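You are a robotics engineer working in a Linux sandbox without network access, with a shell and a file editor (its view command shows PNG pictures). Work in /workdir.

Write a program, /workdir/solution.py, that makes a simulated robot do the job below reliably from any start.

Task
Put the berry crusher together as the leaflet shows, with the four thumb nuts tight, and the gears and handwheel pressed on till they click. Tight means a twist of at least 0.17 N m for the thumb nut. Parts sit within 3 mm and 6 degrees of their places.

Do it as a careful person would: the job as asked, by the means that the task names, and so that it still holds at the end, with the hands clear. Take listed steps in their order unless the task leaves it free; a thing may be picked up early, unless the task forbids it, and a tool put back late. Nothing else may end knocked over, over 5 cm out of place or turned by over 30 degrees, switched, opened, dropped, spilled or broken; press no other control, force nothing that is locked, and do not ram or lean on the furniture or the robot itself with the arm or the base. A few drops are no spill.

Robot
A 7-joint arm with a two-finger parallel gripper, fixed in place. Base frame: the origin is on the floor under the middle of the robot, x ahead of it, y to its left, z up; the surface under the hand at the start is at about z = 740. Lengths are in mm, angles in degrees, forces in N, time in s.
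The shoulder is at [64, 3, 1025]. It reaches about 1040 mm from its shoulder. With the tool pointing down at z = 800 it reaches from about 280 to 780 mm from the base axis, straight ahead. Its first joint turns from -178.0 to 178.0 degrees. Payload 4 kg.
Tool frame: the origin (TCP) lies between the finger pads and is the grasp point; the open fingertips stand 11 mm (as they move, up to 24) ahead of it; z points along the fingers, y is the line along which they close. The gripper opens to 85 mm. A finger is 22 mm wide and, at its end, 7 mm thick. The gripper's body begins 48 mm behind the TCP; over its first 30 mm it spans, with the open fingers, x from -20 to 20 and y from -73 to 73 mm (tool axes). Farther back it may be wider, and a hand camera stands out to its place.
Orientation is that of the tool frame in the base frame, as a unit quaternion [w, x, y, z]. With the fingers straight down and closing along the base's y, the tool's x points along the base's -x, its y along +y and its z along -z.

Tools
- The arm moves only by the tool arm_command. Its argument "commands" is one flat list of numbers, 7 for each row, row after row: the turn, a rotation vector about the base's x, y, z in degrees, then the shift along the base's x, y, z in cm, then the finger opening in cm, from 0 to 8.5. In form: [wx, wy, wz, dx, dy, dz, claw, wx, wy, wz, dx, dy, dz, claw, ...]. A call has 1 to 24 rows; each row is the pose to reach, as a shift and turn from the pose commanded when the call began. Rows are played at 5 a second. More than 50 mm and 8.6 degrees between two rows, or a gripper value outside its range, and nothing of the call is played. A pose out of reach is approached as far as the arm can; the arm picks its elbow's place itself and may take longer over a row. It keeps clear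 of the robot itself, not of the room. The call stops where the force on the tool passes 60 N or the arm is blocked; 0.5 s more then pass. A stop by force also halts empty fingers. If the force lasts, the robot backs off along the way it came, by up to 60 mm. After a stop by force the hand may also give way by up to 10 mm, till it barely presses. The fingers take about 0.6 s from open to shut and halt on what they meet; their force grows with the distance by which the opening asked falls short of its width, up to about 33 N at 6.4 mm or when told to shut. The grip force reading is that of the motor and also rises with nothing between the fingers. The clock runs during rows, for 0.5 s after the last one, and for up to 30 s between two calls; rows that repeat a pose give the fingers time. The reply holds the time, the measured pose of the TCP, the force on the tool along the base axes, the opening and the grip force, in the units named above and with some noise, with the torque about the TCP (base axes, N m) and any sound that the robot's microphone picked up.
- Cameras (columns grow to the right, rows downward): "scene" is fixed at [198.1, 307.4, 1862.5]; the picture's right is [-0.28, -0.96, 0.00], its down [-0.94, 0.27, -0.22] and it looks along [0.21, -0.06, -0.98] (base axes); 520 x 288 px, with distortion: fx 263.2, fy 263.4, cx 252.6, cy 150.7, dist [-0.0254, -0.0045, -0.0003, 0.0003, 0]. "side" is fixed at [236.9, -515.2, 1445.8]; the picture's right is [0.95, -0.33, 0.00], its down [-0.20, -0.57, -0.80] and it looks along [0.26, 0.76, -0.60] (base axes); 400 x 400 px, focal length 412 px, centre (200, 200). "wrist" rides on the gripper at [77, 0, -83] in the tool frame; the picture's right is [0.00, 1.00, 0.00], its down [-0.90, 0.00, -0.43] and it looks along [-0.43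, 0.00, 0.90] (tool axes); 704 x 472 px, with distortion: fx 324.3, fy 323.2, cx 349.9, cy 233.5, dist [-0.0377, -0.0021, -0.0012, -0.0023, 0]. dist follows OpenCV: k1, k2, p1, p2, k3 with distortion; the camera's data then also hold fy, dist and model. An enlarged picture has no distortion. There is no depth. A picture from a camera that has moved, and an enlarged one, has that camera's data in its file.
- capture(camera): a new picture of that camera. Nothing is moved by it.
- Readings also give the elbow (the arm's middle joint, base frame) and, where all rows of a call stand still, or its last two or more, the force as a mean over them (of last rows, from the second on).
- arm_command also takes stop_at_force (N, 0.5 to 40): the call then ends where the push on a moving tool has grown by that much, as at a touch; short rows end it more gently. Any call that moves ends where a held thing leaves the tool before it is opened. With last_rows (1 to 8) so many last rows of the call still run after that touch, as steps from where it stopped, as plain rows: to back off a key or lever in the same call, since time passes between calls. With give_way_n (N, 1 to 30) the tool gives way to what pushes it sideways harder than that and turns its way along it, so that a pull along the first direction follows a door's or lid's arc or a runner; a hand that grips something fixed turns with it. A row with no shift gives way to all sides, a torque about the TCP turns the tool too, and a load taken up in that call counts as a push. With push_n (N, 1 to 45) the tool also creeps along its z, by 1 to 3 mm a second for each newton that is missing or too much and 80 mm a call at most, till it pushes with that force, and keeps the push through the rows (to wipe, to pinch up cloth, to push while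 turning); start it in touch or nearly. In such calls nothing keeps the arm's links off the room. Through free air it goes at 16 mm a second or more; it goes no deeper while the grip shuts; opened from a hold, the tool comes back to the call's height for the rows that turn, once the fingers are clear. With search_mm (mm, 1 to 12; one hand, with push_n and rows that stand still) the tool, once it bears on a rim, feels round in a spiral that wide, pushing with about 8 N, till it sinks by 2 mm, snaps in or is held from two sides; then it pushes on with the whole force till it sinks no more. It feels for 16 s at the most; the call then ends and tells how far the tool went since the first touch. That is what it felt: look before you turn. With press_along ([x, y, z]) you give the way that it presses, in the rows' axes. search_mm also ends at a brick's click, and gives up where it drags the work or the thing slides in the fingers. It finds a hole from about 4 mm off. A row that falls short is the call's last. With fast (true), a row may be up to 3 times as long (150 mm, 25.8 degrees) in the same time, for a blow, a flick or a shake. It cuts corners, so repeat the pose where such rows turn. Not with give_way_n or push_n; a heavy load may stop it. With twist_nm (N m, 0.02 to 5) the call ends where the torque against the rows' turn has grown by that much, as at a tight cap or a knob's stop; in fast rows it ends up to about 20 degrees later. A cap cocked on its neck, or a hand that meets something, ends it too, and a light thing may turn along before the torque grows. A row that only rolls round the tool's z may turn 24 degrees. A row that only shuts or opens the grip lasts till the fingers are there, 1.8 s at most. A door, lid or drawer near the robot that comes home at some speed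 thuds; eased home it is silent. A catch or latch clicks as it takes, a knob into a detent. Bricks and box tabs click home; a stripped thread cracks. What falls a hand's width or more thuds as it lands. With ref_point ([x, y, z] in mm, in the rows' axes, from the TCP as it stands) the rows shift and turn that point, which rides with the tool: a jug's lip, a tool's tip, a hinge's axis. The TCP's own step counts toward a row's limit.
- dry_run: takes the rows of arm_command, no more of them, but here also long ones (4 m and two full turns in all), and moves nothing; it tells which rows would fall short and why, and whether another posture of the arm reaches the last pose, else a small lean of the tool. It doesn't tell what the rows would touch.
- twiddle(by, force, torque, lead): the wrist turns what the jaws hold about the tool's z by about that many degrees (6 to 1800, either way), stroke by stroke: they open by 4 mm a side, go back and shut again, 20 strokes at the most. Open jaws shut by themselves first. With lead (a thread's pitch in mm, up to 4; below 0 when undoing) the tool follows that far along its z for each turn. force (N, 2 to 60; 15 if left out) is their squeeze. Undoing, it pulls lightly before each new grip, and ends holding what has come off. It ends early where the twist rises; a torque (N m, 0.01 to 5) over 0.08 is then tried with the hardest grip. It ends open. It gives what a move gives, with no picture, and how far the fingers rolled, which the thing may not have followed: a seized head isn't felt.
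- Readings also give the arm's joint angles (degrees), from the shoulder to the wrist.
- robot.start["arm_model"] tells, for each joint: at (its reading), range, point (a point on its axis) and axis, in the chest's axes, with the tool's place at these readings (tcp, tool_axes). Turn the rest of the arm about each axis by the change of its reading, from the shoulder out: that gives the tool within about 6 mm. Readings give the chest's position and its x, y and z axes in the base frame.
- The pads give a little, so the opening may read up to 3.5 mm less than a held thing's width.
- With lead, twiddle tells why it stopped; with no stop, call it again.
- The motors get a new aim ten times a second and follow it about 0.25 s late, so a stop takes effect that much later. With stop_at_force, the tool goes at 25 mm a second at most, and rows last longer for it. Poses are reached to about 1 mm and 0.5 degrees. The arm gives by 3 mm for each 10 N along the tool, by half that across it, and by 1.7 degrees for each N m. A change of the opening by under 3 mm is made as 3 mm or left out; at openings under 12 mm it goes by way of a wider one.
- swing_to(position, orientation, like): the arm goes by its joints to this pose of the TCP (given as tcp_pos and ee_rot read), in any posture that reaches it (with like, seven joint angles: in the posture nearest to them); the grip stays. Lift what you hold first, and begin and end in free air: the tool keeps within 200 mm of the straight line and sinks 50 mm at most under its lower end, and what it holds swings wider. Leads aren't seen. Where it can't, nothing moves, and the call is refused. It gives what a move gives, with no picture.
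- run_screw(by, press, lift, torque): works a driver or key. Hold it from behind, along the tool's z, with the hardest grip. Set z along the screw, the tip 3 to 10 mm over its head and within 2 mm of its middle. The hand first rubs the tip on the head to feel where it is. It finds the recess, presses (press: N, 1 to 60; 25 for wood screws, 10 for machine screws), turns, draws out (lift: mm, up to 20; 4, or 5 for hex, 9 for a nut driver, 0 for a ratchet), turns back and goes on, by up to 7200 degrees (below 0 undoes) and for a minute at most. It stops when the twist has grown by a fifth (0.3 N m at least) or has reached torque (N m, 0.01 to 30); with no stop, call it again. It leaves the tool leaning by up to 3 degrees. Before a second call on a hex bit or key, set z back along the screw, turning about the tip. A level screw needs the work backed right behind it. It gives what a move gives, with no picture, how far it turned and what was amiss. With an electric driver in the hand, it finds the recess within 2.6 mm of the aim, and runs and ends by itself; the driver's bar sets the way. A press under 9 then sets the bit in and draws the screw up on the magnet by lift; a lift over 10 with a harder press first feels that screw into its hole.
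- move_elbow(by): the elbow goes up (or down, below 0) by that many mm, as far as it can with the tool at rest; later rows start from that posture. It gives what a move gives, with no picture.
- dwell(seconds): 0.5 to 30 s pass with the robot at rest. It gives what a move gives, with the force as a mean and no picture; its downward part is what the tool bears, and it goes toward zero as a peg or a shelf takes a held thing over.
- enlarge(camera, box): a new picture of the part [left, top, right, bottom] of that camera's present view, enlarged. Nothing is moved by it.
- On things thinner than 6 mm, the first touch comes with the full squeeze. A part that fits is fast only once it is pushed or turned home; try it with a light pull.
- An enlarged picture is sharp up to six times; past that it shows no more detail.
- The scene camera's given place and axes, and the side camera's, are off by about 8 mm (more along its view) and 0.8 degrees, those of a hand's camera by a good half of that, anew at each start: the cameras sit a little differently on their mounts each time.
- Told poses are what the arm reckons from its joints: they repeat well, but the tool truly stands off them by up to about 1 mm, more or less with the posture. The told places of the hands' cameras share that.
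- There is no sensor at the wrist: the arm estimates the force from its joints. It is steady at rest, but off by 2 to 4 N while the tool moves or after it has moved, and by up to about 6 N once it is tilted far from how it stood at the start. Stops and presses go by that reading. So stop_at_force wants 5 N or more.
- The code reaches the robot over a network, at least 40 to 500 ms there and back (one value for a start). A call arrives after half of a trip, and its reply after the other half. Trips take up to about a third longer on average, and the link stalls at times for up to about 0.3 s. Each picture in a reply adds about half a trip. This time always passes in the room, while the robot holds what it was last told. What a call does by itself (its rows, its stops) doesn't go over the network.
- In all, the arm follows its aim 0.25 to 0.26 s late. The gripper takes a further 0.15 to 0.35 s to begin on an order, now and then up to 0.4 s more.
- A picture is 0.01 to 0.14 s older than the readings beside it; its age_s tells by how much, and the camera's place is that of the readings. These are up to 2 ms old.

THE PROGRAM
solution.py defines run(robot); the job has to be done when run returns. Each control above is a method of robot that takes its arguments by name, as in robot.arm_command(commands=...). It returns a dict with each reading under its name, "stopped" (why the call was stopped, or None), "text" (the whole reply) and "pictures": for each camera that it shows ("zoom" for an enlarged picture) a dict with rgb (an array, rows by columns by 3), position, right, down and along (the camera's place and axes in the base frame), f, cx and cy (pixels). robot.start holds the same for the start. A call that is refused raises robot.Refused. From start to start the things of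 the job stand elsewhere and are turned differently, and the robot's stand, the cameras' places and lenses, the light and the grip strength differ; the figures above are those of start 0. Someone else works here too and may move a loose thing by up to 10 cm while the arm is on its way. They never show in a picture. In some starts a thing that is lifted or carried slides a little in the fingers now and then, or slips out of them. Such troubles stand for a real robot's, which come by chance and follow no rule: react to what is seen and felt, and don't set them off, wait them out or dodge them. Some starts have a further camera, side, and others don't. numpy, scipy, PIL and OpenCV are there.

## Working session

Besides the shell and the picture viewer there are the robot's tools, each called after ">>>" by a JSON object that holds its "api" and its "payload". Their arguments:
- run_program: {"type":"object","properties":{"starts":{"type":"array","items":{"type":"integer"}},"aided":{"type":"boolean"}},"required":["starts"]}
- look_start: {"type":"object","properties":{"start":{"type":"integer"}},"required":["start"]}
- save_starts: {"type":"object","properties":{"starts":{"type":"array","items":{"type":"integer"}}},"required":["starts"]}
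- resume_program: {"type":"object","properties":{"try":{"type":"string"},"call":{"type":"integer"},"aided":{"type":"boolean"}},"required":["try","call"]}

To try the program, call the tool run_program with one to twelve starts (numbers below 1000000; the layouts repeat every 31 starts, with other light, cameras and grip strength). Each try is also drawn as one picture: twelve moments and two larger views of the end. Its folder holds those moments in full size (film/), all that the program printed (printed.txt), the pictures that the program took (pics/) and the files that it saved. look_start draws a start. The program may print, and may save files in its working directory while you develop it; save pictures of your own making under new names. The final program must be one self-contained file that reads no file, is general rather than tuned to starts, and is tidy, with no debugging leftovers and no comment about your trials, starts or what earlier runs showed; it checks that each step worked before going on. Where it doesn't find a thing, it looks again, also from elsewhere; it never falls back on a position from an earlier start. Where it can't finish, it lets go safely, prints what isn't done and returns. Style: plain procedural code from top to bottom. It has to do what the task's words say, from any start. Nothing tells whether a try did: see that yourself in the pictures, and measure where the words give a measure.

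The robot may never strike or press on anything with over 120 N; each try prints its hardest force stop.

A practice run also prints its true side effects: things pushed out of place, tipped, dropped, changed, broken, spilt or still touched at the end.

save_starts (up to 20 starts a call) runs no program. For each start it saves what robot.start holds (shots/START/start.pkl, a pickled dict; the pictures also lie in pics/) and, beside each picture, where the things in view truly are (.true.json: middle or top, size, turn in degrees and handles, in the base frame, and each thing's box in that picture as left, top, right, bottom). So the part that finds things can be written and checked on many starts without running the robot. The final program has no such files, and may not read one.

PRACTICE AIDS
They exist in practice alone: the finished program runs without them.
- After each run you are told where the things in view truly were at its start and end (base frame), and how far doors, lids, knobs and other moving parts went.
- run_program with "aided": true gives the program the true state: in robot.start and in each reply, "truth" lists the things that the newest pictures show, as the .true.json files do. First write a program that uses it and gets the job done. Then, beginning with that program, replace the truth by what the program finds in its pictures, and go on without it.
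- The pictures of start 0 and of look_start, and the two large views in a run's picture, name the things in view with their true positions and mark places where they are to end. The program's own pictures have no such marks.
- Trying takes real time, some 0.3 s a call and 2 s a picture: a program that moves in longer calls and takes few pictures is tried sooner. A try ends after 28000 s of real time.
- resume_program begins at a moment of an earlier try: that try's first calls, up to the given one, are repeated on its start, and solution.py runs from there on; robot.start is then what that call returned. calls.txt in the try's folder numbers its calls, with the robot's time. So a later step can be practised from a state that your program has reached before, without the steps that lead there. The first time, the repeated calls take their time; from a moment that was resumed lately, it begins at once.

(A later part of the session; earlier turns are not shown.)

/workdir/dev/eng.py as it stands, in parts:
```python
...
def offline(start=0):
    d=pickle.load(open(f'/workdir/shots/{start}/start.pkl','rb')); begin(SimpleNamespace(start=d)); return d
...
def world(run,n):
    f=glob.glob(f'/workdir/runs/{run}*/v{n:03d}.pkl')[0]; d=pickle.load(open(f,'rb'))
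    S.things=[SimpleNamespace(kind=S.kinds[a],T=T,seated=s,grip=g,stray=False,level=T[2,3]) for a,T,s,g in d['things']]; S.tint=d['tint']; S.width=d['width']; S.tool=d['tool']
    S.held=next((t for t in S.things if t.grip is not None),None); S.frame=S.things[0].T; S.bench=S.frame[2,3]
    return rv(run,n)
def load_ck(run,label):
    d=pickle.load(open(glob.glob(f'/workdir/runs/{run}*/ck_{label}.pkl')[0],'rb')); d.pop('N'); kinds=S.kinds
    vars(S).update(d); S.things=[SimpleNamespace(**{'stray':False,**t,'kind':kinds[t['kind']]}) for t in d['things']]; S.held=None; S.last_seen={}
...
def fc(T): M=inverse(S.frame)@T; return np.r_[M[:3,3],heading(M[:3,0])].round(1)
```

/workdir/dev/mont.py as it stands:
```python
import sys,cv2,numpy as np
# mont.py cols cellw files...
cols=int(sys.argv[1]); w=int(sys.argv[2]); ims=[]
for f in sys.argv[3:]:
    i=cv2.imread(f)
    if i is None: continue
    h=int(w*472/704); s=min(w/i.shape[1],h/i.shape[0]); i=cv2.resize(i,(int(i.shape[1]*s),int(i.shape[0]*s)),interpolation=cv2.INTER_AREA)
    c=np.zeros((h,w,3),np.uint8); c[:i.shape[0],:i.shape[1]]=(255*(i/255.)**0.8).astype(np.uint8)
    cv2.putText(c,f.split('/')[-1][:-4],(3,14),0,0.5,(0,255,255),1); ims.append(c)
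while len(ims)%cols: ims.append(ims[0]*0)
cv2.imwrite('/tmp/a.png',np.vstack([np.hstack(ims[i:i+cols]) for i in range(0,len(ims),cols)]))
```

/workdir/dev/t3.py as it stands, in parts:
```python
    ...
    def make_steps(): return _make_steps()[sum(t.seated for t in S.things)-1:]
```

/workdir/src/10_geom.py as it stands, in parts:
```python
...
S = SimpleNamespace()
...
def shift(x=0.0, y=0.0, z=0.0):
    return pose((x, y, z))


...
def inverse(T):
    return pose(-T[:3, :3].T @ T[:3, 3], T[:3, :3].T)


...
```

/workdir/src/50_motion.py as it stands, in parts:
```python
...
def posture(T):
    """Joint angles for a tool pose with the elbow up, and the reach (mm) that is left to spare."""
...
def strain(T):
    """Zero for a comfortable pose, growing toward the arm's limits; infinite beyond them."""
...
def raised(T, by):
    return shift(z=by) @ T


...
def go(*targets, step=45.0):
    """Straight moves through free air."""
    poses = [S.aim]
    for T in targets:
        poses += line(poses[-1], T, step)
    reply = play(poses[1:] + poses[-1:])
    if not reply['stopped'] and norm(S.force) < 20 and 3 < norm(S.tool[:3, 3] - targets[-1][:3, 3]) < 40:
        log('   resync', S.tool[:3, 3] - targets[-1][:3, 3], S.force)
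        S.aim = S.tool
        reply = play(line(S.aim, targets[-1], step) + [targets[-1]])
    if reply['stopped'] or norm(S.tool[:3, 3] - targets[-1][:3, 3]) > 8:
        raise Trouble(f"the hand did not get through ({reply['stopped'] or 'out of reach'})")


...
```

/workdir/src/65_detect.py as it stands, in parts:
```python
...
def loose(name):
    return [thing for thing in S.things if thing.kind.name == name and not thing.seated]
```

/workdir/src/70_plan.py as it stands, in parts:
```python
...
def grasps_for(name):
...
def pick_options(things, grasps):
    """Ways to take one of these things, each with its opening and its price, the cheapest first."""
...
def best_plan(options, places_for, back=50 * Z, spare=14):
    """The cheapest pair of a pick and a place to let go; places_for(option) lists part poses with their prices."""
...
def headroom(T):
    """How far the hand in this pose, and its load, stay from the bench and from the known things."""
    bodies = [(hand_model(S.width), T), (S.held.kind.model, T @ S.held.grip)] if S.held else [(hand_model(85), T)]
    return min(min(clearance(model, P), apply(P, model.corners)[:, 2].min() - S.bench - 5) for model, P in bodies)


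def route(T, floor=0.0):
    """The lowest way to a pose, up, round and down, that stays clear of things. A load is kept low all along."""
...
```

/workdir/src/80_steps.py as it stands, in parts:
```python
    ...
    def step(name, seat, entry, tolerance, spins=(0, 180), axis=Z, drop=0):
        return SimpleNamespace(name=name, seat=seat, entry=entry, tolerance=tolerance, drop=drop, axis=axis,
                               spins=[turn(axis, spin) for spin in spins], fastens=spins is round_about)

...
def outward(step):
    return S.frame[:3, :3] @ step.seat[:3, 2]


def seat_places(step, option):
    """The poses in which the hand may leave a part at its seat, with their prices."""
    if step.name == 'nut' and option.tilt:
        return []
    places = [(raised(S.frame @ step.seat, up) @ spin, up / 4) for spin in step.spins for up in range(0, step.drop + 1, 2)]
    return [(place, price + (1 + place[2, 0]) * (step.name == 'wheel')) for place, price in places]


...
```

```bash
cd /workdir && cat > /tmp/q.py <<'EOF'
exec(open('dev/eng.py').read())
offline(0); steps=make_steps(); step=steps[18]
load_ck('022_start8','s18'); S.shunned=[]
plan=best_plan(pick_options(loose(step.name), grasps_for(step.name)), lambda option: seat_places(step, option), outward(step) * (step.entry + 32), 5)
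o=plan[0]; T=o.thing.T@o.pick@shift(z=-70)
print('tool',fc(S.tool),posture(S.tool)[0],S.joints,'aim',fc(S.aim),strain(S.aim),(inverse(S.frame)@S.aim)[:3,2])
for P in route(T): print(fc(P),posture(P)[0].round(),round(headroom(P),1),(inverse(S.frame)@P)[:3,2])
EOF
python3 /tmp/q.py | head -30
```

```text
tool [195.4 -40.3 109.3  59.5] [ -9.35  81.14   0.    38.9  -55.2  112.14  -0.77] [-16.2  83.5 -25.1  38.1 -34.  105.6  -7.9] aim [194.9 -40.1 109.   59.6] 1.0097093565463406 [-0.93  0.27 -0.27]
[194.9 -40.1 109.   59.6] [ -9.  81.   0.  39. -55. 112.  -1.] 30.0 [-0.93  0.27 -0.27]
[174.4 -29.4 113.3  61.5] [ -6.  80.   0.  39. -53. 112.  -1.] 30.0 [-0.93  0.21 -0.31]
[153.8 -19.5 117.7  63.5] [ -3.  79.   0.  38. -52. 112.  -1.] 20.6 [-0.93  0.14 -0.35]
[133.2 -10.4 122.3  65.5] [ -0.  78.   0.  37. -50. 112.  -1.] 8.5 [-0.92  0.08 -0.39]
[112.7  -2.1 127.1  67.5] [  3.  76.   0.  37. -48. 112.  -0.] -4.7 [-0.9   0.03 -0.43]
[ 92.1   5.5 132.1  69.6] [  6.  75.   0.  36. -46. 112.  -0.] -5.7 [-0.88 -0.03 -0.47]
[ 71.5  12.4 137.3  71.7] [  9.  74.   0.  36. -44. 112.  -0.] -5.7 [-0.86 -0.08 -0.5 ]
[ 51.   18.6 142.9  73.7] [ 12.  73.   0.  35. -42. 111.  -0.] -16.8 [-0.83 -0.13 -0.54]
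[ 30.4  24.3 148.7  75.9] [ 15.  72.   0.  35. -40. 111.  -0.] -8.2 [-0.8  -0.18 -0.58]
[  9.9  29.2 154.9  78. ] [ 18.  70.   0.  34. -38. 111.   0.] 4.1 [-0.76 -0.22 -0.62]
[-10.7  33.6 161.5  80.2] [ 21.  69.   0.  34. -36. 111.   0.] 8.1 [-0.72 -0.25 -0.65]
[-31.3  37.4 168.4  82.3] [ 24.  68.   0.  33. -34. 111.   0.] 12.1 [-0.67 -0.28 -0.68]
[-51.9  40.5 175.7  84.5] [ 27.  67.   0.  33. -32. 111.   0.] 19.5 [-0.63 -0.3  -0.72]
[-72.5  43.1 183.4  86.8] [ 30.  66.   0.  32. -31. 111.   0.] 14.4 [-0.58 -0.32 -0.75]
[-93.2  45.  191.5  89. ] [ 32.  64.   0.  32. -29. 111.   1.] 13.7 [-0.53 -0.34 -0.78]
[-114.    46.2  200.1   91.3] [ 35.  63.   0.  31. -27. 111.   1.] 18.6 [-0.48 -0.35 -0.8 ]
[-134.8   46.8  209.1   93.6] [ 38.  62.   0.  31. -25. 111.   1.] 27.2 [-0.43 -0.35 -0.83]
[-155.7   46.7  218.6   95.9] [ 41.  61.   0.  30. -23. 110.   1.] 30.0 [-0.38 -0.35 -0.86]
[-176.6   45.9  228.5   98.2] [ 44.  60.   0.  30. -21. 110.   1.] 30.0 [-0.34 -0.34 -0.88]
[-197.5   44.3  238.9  100.5] [ 47.  59.   0.  29. -19. 110.   1.] 30.0 [-0.29 -0.33 -0.9 ]
[-218.4   42.   249.8  102.9] [ 50.  57.   0.  29. -17. 110.   1.] 30.0 [-0.25 -0.31 -0.92]
[-239.3   38.8  261.2  105.3] [ 53.  56.   0.  28. -15. 110.   1.] 30.0 [-0.21 -0.29 -0.94]
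[-260.1   34.8  273.1  107.6] [ 56.  55.   0.  28. -13. 110.   1.] 30.0 [-0.17 -0.26 -0.95]
[-280.9   29.8  285.4  110. ] [ 59.  54.   0.  27. -11. 110.   1.] 30.0 [-0.13 -0.23 -0.96]
[-301.4   24.   298.2  112.4] [ 62.  53.   0.  27. -10. 110.   2.] 30.0 [-0.1  -0.2  -0.97]
[-321.8   17.2  311.5  114.9] [ 65.  51.   0.  26.  -8. 110.   2.] 30.0 [-0.07 -0.16 -0.98]
[-341.9    9.5  325.2  117.3] [ 68.  50.   0.  26.  -6. 110.   2.] 30.0 [-0.05 -0.13 -0.99]
[-361.7    0.8  339.4  119.7] [ 71.  49.   0.  25.  -4. 110.   2.] 30.0 [-0.03 -0.08 -1.  ]
[-381.1   -8.9  354.   122.2] [ 74.  48.   0.  25.  -2. 109.   2.] 30.0 [-0.01 -0.04 -1.  ]
```

```bash
cd /workdir && grep -n -B4 -A3 UNWIND runs/022_start37/log.txt | cut -c1-200; grep checkpoint runs/022_start37/log.txt | cut -c1-120 | tail -8; tail -8 runs/022_start37/calls.txt; cat > /tmp/q.py <<'EOF'
exec(open('dev/eng.py').read())
offline(0)
for n in (190,191,192,193):
    v=world('022_start37',n); print(fc(v.tool),posture(v.tool),(inverse(S.frame)@v.tool)[:3,2])
T=raised(v.tool,40); print(fc(T),posture(T),strain(T))
EOF
python3 /tmp/q.py
```

```text
1-   view 1 call 4
2-   view 2 call 6
3-   view 3 call 8
4:   UNWIND [-26.9, 16.2, -65.7, 87.9, 21.0, 64.4, 132.7] 380.3
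5-   view 4 call 13
6-   view 5 call 15
7-   view 6 call 18
--
242-   view 82 call 233
243-  frame [0.12, -0.2, -0.03] 0.01 0.6
244-  SEAT red roller [2.34, -0.2, 1.53] [0.42, 0.57, -0.31] 0.37
245-TROUBLE the red roller is not on its seat 44.0 [5.09, -69.83, 123.04]
246:   UNWIND [107.3, 61.5, 129.3, 118.3, 109.3, -56.6, 121.4] 380.24
247-   view 83 call 240
248-   view 84 call 242
249-   view 85 call 244
== checkpoint s11 call 349 t 593.1 j [19.0, 37.0, 3.0, 79.0, -2.0, 64.0, -16.0]
== checkpoint s12 call 378 t 819.9 j [26.0, 50.0, -4.0, 49.0, 4.0, 79.0, -9.0]
== checkpoint s13 call 406 t 1046.6 j [32.0, 36.0, -3.0, 76.0, 2.0, 67.0, -27.0]
== checkpoint s14 call 443 t 1289.7 j [17.0, 30.0, 14.0, 75.0, -17.0, 69.0, -86.0]
== checkpoint s15 call 477 t 1534.0 j [23.0, 28.0, 4.0, 91.0, -2.0, 60.0, -8.0]
== checkpoint s16 call 513 t 1578.7 j [-41.0, 86.0, -32.0, 64.0, -42.0, 88.0, 77.0]
== checkpoint s17 call 541 t 1624.6 j [-47.0, 86.0, -36.0, 73.0, -36.0, 82.0, 48.0]
== checkpoint s18 call 568 t 1661.4 j [-47.0, 85.0, -34.0, 72.0, -38.0, 85.0, 35.0]
575 1679.4 s arm_command
576 1679.5 s capture
577 1681.2 s arm_command
578 1681.3 s capture
579 1683.6 s arm_command
580 1685.5 s arm_command
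581 1688.1 s dwell
582 1691.2 s arm_command
[-337.6  124.8  152.3  124.3] (array([ 43.69,  61.8 ,   0.  ,  42.57,   8.04,  41.29, -13.7 ]), 49.067655897650184) [-0.32  0.47 -0.82]
[-349.   142.   121.4  124.3] (array([ 43.4 ,  67.67,   0.  ,  35.16,   7.57,  42.76, -12.97]), 33.61555926602898) [-0.32  0.47 -0.82]
[-359.2  159.2   93.8  124.3] (array([ 43.05,  74.32,   0.  ,  25.08,   6.84,  46.13, -11.86]), 17.175788330259252) [-0.32  0.47 -0.82]
[-359.5  158.9   94.   124.2] (array([ 43.1 ,  74.3 ,   0.  ,  25.1 ,   6.93,  46.14, -12.07]), 17.192971887624594) [-0.32  0.47 -0.82]
[-359.5  158.9  134.   124.2] (array([ 43.1 ,  72.67,   0.  ,  21.48,   6.39,  51.35, -11.26]), 12.608982230500601) 1.4927345179666267
```

View /workdir/runs/022_start37/film.png

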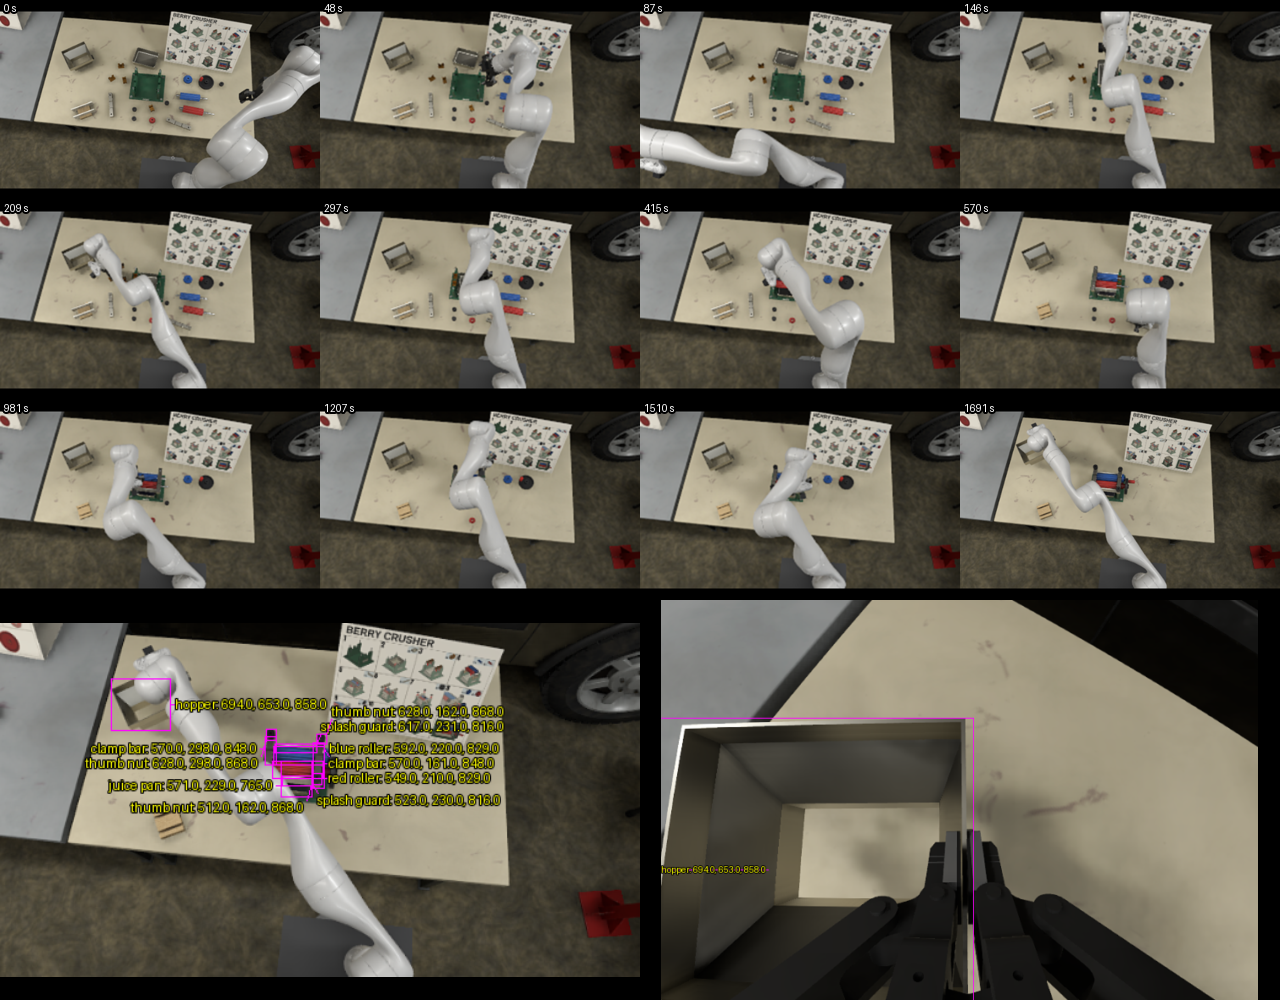

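```bash
cd /workdir && for s in 0 32 43 36 40 33; do echo "--- $s"; grep -n -B7 "TROUBLE.*left the tool" runs/022_start$s/log.txt | grep -E "closed|grip|>>|TROUBLE|PLAN|view" | sed -E 's/; the commanded pose[^)/]*//; s/the hand did not get through//; s/arm_command//; s/ +/ /g' | cut -c1-150 | awk '{printf "%s | ", $0} /TROUBLE/{print ""}' | sed -E 's/[0-9]+[-:] ?//g' | cut -c1-420; done
```

```text
--- 0
view 89 call 253 | closed 6.0 off [0.27, 1.18, 0.09] | view 90 call 255 | grip [-0.1, 0.2, -0.1] [0.0, 0.1, 0.1] 0.81 | >> 257 stopped in row the held thing left the tool | TROUBLE (stopped in row the held thing left the tool) 0.0 [-244.09, -63.79, 83.96] | 
view 96 call 273 | closed 6.0 off [0.67, 0.13, -0.58] | view 97 call 275 | grip [0.0, 0.3, 0.0] [0.1, 0.1, 0.1] 0.95 | >> 276 stopped in row the held thing left the tool | TROUBLE (stopped in row the held thing left the tool) 0.0 [-270.9, -88.18, 88.46] | 
--- 32
view 35 call 91 | closed 20.8 off [0.03, 0.48, 0.51] | view 36 call 93 | grip [-0.0, 0.2, 0.2] [0.1, 0.5, 0.1] 0.78 | >> 95 stopped in row the held thing left the tool | TROUBLE (stopped in row the held thing left the tool) 0.0 [224.5, -147.58, 91.44] | 
--- 43
view 45 call 122 | closed 20.9 off [-0.15, -0.41, 0.71] | view 46 call 124 | grip [-0.1, -0.3, 0.1] [0.1, 0.3, -0.2] 0.88 | >> 126 stopped in row the held thing left the tool | TROUBLE (stopped in row the held thing left the tool) 0.0 [6.57, -141.85, 73.8] | 
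view 83 call 245 | closed 20.9 off [-0.43, -0.0, 0.69] | view 84 call 247 | grip [0.0, 0.3, 0.0] [-0.1, 0.1, 0.2] 0.9 | >> 249 stopped in row the held thing left the tool | TROUBLE (stopped in row the held thing left the tool) 0.0 [-159.14, -21.32, 110.5] | 
view 189 call 567 | closed 24.1 off [-0.42, 0.47, -0.22] | view 190 call 569 | grip [-0.1, 0.3, -0.1] [-0.1, 0.1, 0.0] 0.89 | >> 571 stopped in row the held thing left the tool | TROUBLE (stopped in row the held thing left the tool) 0.0 [184.95, 19.8, 111.3] | 
view 214 call 640 | closed 24.1 off [0.33, -0.09, 0.31] | view 215 call 642 | grip [-0.1, 0.3, -0.6] [-0.1, -0.1, -0.1] 0.84 | >> 644 stopped in row the held thing left the tool | TROUBLE (stopped in row the held thing left the tool) 0.0 [293.14, -23.41, 82.8] | 
view 221 call 660 | closed 24.1 off [0.14, 0.31, -0.13] | view 222 call 662 | grip [-0.0, 0.1, -0.2] [-0.0, -0.1, 0.0] 0.86 | >> 664 stopped in row the held thing left the tool | TROUBLE (stopped in row the held thing left the tool) 0.0 [186.42, -19.72, 87.9] | 
view 297 call 855 | closed 22.0 off [1.22, 1.71, 3.31] | view 298 call 857 | grip [0.2, -0.1, 1.0] [0.2, -1.0, -0.1] 0.63 | >> 858 stopped in row the held thing left the tool | TROUBLE (stopped in row the held thing left the tool) 0.0 [161.12, 130.6, 81.2] | 
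--- 36
view 85 call 229 | closed 5.9 off [-0.21, -0.22, 1.16] | view 86 call 231 | grip [-0.2, -0.1, -0.1] [-0.0, 0.2, -0.0] 0.94 | >> 232 stopped in row the held thing left the tool | TROUBLE (stopped in row the held thing left the tool) 0.0 [-271.37, -109.03, 93.48] | 
--- 40
view 94 call 266 | closed 6.0 off [-0.48, -0.09, 0.95] | view 95 call 268 | grip [-0.0, -0.1, -0.1] [0.2, 0.1, 0.2] 0.89 | >> 270 stopped in row the held thing left the tool | TROUBLE (stopped in row the held thing left the tool) 0.0 [-202.57, -36.69, 81.84] | 
view 179 call 528 | closed 23.6 off [-0.34, -0.01, -0.42] | view 180 call 530 | grip [0.1, 0.1, 0.0] [-0.0, -0.0, -0.1] 0.86 | >> 532 stopped in row the held thing left the tool | TROUBLE (stopped in row the held thing left the tool) 0.0 [166.35, 37.94, 106.84] | 
--- 33
view 109 call 330 | closed 20.2 off [-0.45, 0.36, 0.33] | view 110 call 332 | grip [-0.1, 0.2, -0.1] [0.1, -0.1, 0.1] 0.92 | >> 333 stopped in row the held thing left the tool | TROUBLE (stopped in row the held thing left the tool) 0.0 [0.6, -185.26, 67.15] | 
view 194 call 592 | closed 23.8 off [-0.01, 0.58, 0.13] | view 195 call 594 | grip [-0.2, 0.0, -0.1] [-0.1, 0.1, -0.2] 0.76 | >> 596 stopped in row the held thing left the tool | TROUBLE (stopped in row the held thing left the tool) 0.0 [117.69, -112.52, 164.45] | 
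```

```bash
cd /workdir && ctx(){ awk -v a="view $2 " -v b="view $3 " 'index($0,a){p=1} p{print} index($0,b){exit}' runs/022_start$1/log.txt | cut -c1-${4:-230} | sed -E 's/; the commanded pose[^)/]*//'; }; ctx 43 212 243 170 | grep -v -E "view|there|frame"; python3 dev/mont.py 4 440 runs/022_start43/s{214,215,216,218,222,223,236,238}.jpg
```

```text
  refit [-0.06, -0.37, 0.19] 0.99 z 0.19 met 0.86
  refit [0.12, 0.23, 0.15] 0.11 z 0.35 met 0.86
  refit [-0.09, -0.09, 0.05] -0.05 z 0.4 met 0.81
  closed 24.1 off [0.33, -0.09, 0.31]
  grip [-0.1, 0.3, -0.6] [-0.1, -0.1, -0.1] 0.84
   >> 644 arm_command stopped in row 13: the held thing left the tool
TROUBLE the hand did not get through (stopped in row 13: the held thing left the tool) 0.0 [293.14, -23.41, 82.8]
   locate wheel [306.0, 8.0, 26.0] [(342, 0.84, [0.0, 0.0, 1.0]), (341, 0.84, [0.0, 0.0, 1.0]), (341, 0.84, [0.0, 0.0, 1.0]), (341, 0.84, [0.0, 0.0, 1.0])]
FOUND wheel [307.54, 8.75, 26.5] [0.0, 0.0, 1.0] 0.84
PLAN wheel -22 39.4 0.88 [-0.0, -0.0, -1.0] [[-0.93, 0.26, -0.26], [135.19, -23.38, 91.38]]
  refit [-0.49, -0.0, 0.05] -0.43 z 0.05 met 0.82
  refit [-0.14, -0.15, 0.02] 0.01 z 0.07 met 0.88
  refit [-0.1, -0.0, 0.12] -0.03 z 0.19 met 0.84
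  closed 24.1 off [0.14, 0.31, -0.13]
  grip [-0.0, 0.1, -0.2] [-0.0, -0.1, 0.0] 0.86
   >> 664 arm_command stopped in row 19: the held thing left the tool
TROUBLE the hand did not get through (stopped in row 19: the held thing left the tool) 0.0 [186.42, -19.72, 87.9]
   locate wheel [150.0, 129.0, 26.0] [(7, 0.44, [0.3, -0.2, 0.9]), (5, 0.42, [0.2, -0.3, 0.9]), (2, 0.4, [0.1, -0.2, 1.0]), (0, 0.37, [0.0, -0.0, 1.0])]
   locate wheel [113.0, 106.0, 26.0] [(-12, 0.24, [0.4, 0.0, 0.9]), (-19, 0.21, [0.7, 0.1, 0.7]), (-20, 0.21, [0.3, 0.1, 0.9]), (-21, 0.21, [-0.2, 0.0, 1.0])]
   locate wheel [180.0, -18.0, 86.0] [(-50, 0.16, [-0.3, -0.1, 1.0]), (-50, 0.16, [-0.3, 0.2, 1.0]), (-54, 0.15, [-0.2, 0.2, 1.0]), (-64, 0.14, [-0.0, -0.0, 1.0])]
   UNWIND [87.6, 32.7, -57.8, 62.0, 27.4, 98.0, 69.6] 379.5
   locate wheel [145.0, 134.0, 26.0] [(33, 0.51, [0.2, -0.2, 0.9]), (32, 0.5, [0.2, -0.3, 0.9]), (6, 0.42, [0.1, -0.2, 1.0]), (4, 0.4, [0.0, -0.2, 1.0])]
   locate wheel [152.0, 258.0, 26.0] [(1, 0.4, [-0.3, -0.1, 0.9]), (0, 0.35, [0.1, 0.0, 1.0]), (0, 0.35, [-0.4, 0.0, 0.9]), (0, 0.35, [-0.4, 0.0, 0.9])]
   locate wheel [148.0, 139.0, 53.0] [(157, 0.69, [0.2, -0.4, 0.9]), (33, 0.5, [0.2, -0.3, 0.9]), (12, 0.44, [0.1, -0.2, 1.0]), (2, 0.39, [0.1, -0.1, 1.0])]
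FOUND wheel [136.04, 136.01, 44.94] [0.2, -0.44, 0.87] 0.69
ASIDE wheel 0 39.4 0.0 [-0.0, -0.0, -1.0] [[0.0, -0.0, -1.0], [230.0, -70.0, 30.77]]
  refit [-0.14, -0.2, -0.14] 1.28 z -0.14 met 0.63
  refit [-0.06, -0.02, -0.01] 1.12 z -0.14 met 0.6
  refit [1.02, -0.39, -0.03] 0.27 z -0.17 met 0.61
  closed 0.0 off [-0.56, -1.21, 3.62]
TROUBLE the wheel is not in the fingers 0.0 [134.31, 135.82, 52.3]
   resync [-0.73, 0.12, -4.6] [-0.3, -0.1, -0.5][ WARN:0@0.061] global loadsave.cpp:275 findDecoder imread_('runs/022_start43/s223.jpg'): can't open/read file: check file path/integrity
```

View /tmp/a.png

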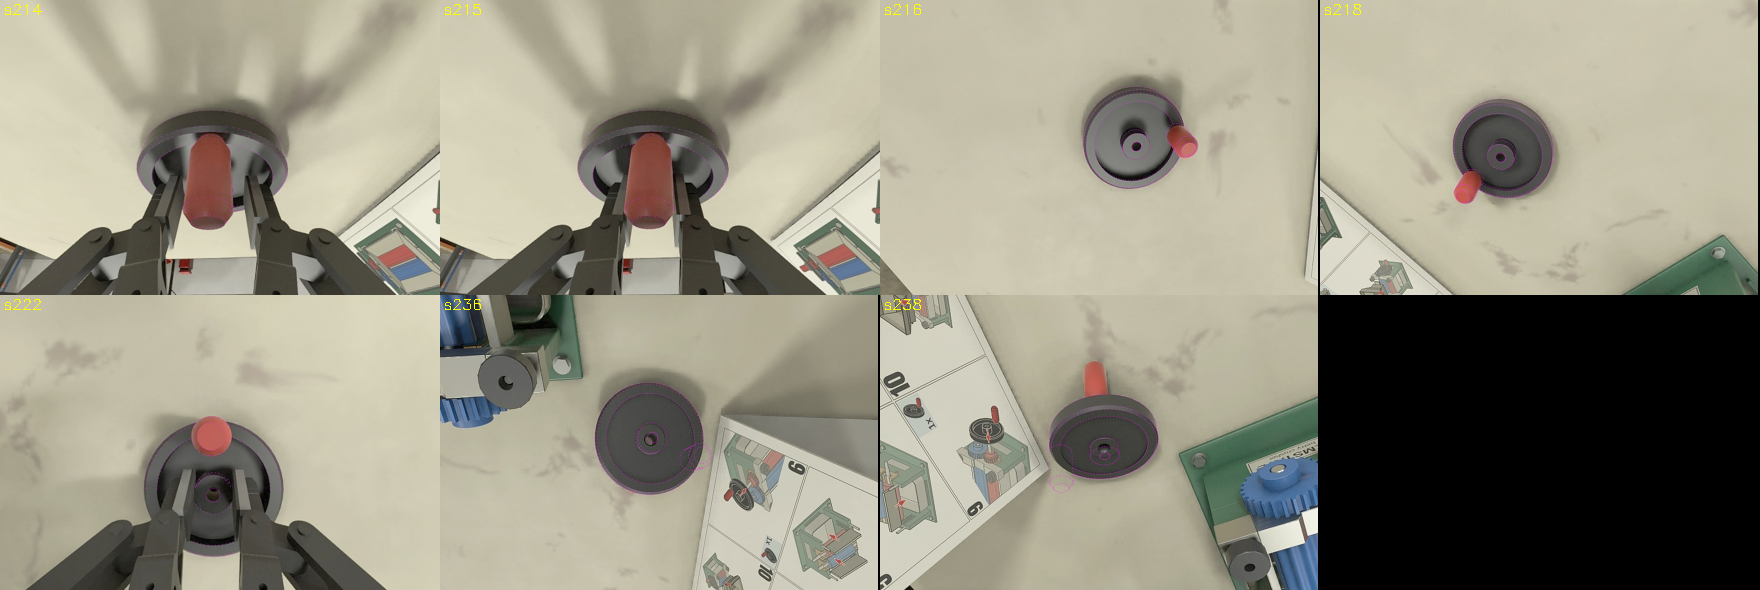

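```bash
cd /workdir && for k in nut hopper guard "red roller" "blue roller" pan bar bearing wheel "red gear" "blue gear"; do echo "$k: $(grep -h "SEAT $k" runs/022_*/log.txt | awk '{print $NF}' | sort -n | tr '\n' ' ')"; done; grep -h -B1 "nut is not on its seat" runs/022_*/log.txt | grep SEAT;  grep -h -B1 "guard is not on its seat" runs/022_*/log.txt | grep SEAT; for s in 0 8 32 33 34 36 40; do awk '/PLAN hopper/{p=1} p' runs/022_start$s/log.txt | grep -E "PLAN|LOWERED|CAUGHT|SEAT|stopped in" | sed -E 's/arm_command//; s/the force on the tool changed by as much as was asked/F/; s/; the commanded.*//' | cut -c1-75 | tr '\n' '|' | cut -c1-560; echo; done
```

```text
nut: 0.76 0.8 0.84 0.84 0.84 0.85 0.85 0.85 0.86 0.87 0.88 0.89 0.89 0.89 0.89 0.9 0.9 0.9 0.9 0.91 0.91 0.91 0.91 0.91 0.91 0.91 0.92 0.92 0.92 0.93 0.93 0.93 0.93 0.93 0.94 0.94 
hopper: 0.72 0.76 0.79 0.84 0.85 0.89 0.92 
guard: 0.98 0.98 0.99 0.99 1.0 1.0 1.0 1.0 1.0 1.0 1.0 1.0 1.0 1.0 1.0 1.0 1.0 1.0 1.0 1.0 
red roller: 0.37 0.51 0.54 0.55 0.58 0.6 0.65 0.66 0.67 0.71 
blue roller: 0.43 0.45 0.49 0.5 0.53 0.53 0.54 0.55 0.61 0.61 
pan: 0.76 0.78 0.79 0.8 0.82 0.85 0.88 0.89 0.9 0.92 
bar: 0.82 0.82 0.83 0.84 0.84 0.84 0.85 0.85 0.86 0.87 0.88 0.88 0.89 0.89 0.9 0.9 0.91 0.91 0.92 0.92 
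bearing: 0.77 0.78 0.78 0.81 0.81 0.81 0.83 0.83 0.83 0.84 0.85 0.85 0.85 0.85 0.85 0.85 0.86 0.86 0.86 0.86 0.87 0.87 0.88 0.88 0.89 0.89 0.89 0.89 0.89 0.9 0.9 0.9 0.9 0.9 0.92 0.92 0.92 0.93 0.93 0.94 
wheel: 0.72 0.72 0.73 0.74 0.75 0.76 0.8 0.8 
red gear: 0.58 0.74 0.79 0.79 0.91 0.95 0.96 0.99 0.99 
blue gear: 0.76 0.93 0.96 0.96 0.96 0.97 0.97 0.97 0.99 
  SEAT nut [1.64, -0.87, -2.35] [0.66, 0.79, 0.03] 0.91
  SEAT nut [-1.81, 0.34, -2.37] [-0.2, 0.44, 0.06] 0.84
  SEAT nut [-1.18, 1.16, -2.9] [-1.57, -1.33, -0.04] 0.85
  SEAT nut [0.87, 0.44, -2.74] [-1.93, 0.76, -0.06] 0.91
  SEAT nut [-1.56, -1.01, -2.87] [-0.13, 0.71, 0.16] 0.84
  SEAT nut [1.6, 0.81, -2.66] [-0.1, 1.07, -0.05] 0.89
  SEAT nut [-1.69, -0.52, -2.84] [0.83, -1.13, -0.01] 0.92
  SEAT nut [-0.94, 1.28, -2.62] [0.27, -1.6, -0.03] 0.88
  SEAT guard [0.15, 0.77, 3.35] [-0.1, -0.29, -0.15] 1.0
PLAN hopper 0 23 0.0 [-0.0, -0.0, -1.0] [[0.0, -0.0, -1.0], [-71.7, 0.0, 20|   >> 685  stopped in row 12: F|  CAUGHT [-0.18, -0.28, 3.84] 0.44 up -0.02|   >> 696  stopped in row 11: F|  CAUGHT [0.19, -0.15, 3.58] 0.57 up 0.03|  LOWERED [-0.47, -1.87, 0.01] 0.7 up 0.03|  SEAT hopper [-1.35, 1.07, -0.44] [0.22, -0.47, -0.29] 0.84|

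PLAN hopper 0 23 0.0 [-0.0, -0.0, -1.0] [[-0.0, -0.0, -1.0], [0.0, 64.7, 20|   >> 572  stopped in row 8: the force on the tool passed its limit at 65 N|TROUBLE the hand did not get through (stopped in row 8: the force on the to|   >> 574  stopped in row 3: the held thing left the tool|PLAN hopper 0 23 0.0 [-0.0, -0.0, -1.0] [[-0.0, -0.0, -1.0], [0.0, 64.7, 20|   >> 575  stopped in row 6: the arm was blocked (hand on something outside|TROUBLE the hand did not get through (stopped in row 6: the arm was blocked|PLAN hopper 0 23 0.0 [-0.0, -0.0, -1.0] [[-0.0

PLAN hopper 0 23 0.0 [-0.0, -0.0, -1.0] [[-0.0, -0.0, -1.0], [-0.0, -64.7, |   >> 701  stopped in row 11: F|  CAUGHT [1.83, 1.2, 5.61] 1.53 up 0.04|   >> 712  stopped in row 11: F|  CAUGHT [3.36, 1.78, 4.87] 3.36 up 0.17|  LOWERED [0.69, 0.36, 1.54] 0.78 up -0.07|  SEAT hopper [1.43, 0.33, 0.32] [0.13, -0.68, 0.2] 0.79|

PLAN hopper 0 23 0.0 [-0.0, -0.0, -1.0] [[-0.0, -0.0, -1.0], [-0.0, -64.7, |  LOWERED [0.79, 0.63, 0.03] 0.67 up 0.17|  SEAT hopper [0.03, -0.5, 0.33] [-0.12, -0.02, -0.06] 0.76|

PLAN hopper 0 23 0.0 [-0.0, -0.0, -1.0] [[-0.0, -0.0, -1.0], [0.0, 64.7, 20|  LOWERED [0.68, -0.38, 0.63] 0.41 up -0.2|  SEAT hopper [0.78, -0.27, -0.25] [-0.23, -0.59, -0.06] 0.92|

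PLAN hopper 0 23 0.0 [-0.0, -0.0, -1.0] [[0.0, 0.0, -1.0], [-0.0, -64.7, 20|  LOWERED [-0.31, 0.42, 0.55] 0.3 up -0.01|  SEAT hopper [-0.92, 0.49, -0.25] [0.19, 0.39, 0.13] 0.72|

PLAN hopper 0 23 0.0 [-0.0, -0.0, -1.0] [[0.0, -0.0, -1.0], [-71.7, 0.0, 20|  CAUGHT [0.72, -1.21, 3.38] 0.92 up 0.15|   >> 672  stopped in row 12: F|  CAUGHT [0.28, -1.54, 3.4] 0.67 up 0.01|   >> 683  stopped in row 12: F|  CAUGHT [-0.18, -0.23, 3.71] 0.35 up 0.01|  CAUGHT [0.05, -0.51, 3.02] 0.44 up 0.1|  CAUGHT [-0.39, 0.96, 5.02] 0.14 up 0.17|   >> 716  stopped in row 11: F|  CAUGHT [-0.35, 0.33, 3.3] 0.25 up 0.13|  LOWERED [0.51, -1.93, 0.43] 0.47 up 0.12|  SEAT hopper [0.6, 0.52, -0.78] [0.23, 0.66, -0.48] 0.89|
```

```bash
cd /workdir && ls && wc -l src/*
```

```text
__pycache__
dev
pics
runs
shots
solution.py
src
start0
   83 src/10_geom.py
  103 src/20_solids.py
  201 src/30_vision.py
  148 src/40_parts.py
  173 src/50_motion.py
  190 src/60_find.py
  178 src/65_detect.py
  175 src/67_lost.py
  259 src/70_plan.py
  165 src/75_handle.py
  236 src/80_steps.py
   28 src/90_run.py
 1939 total
```

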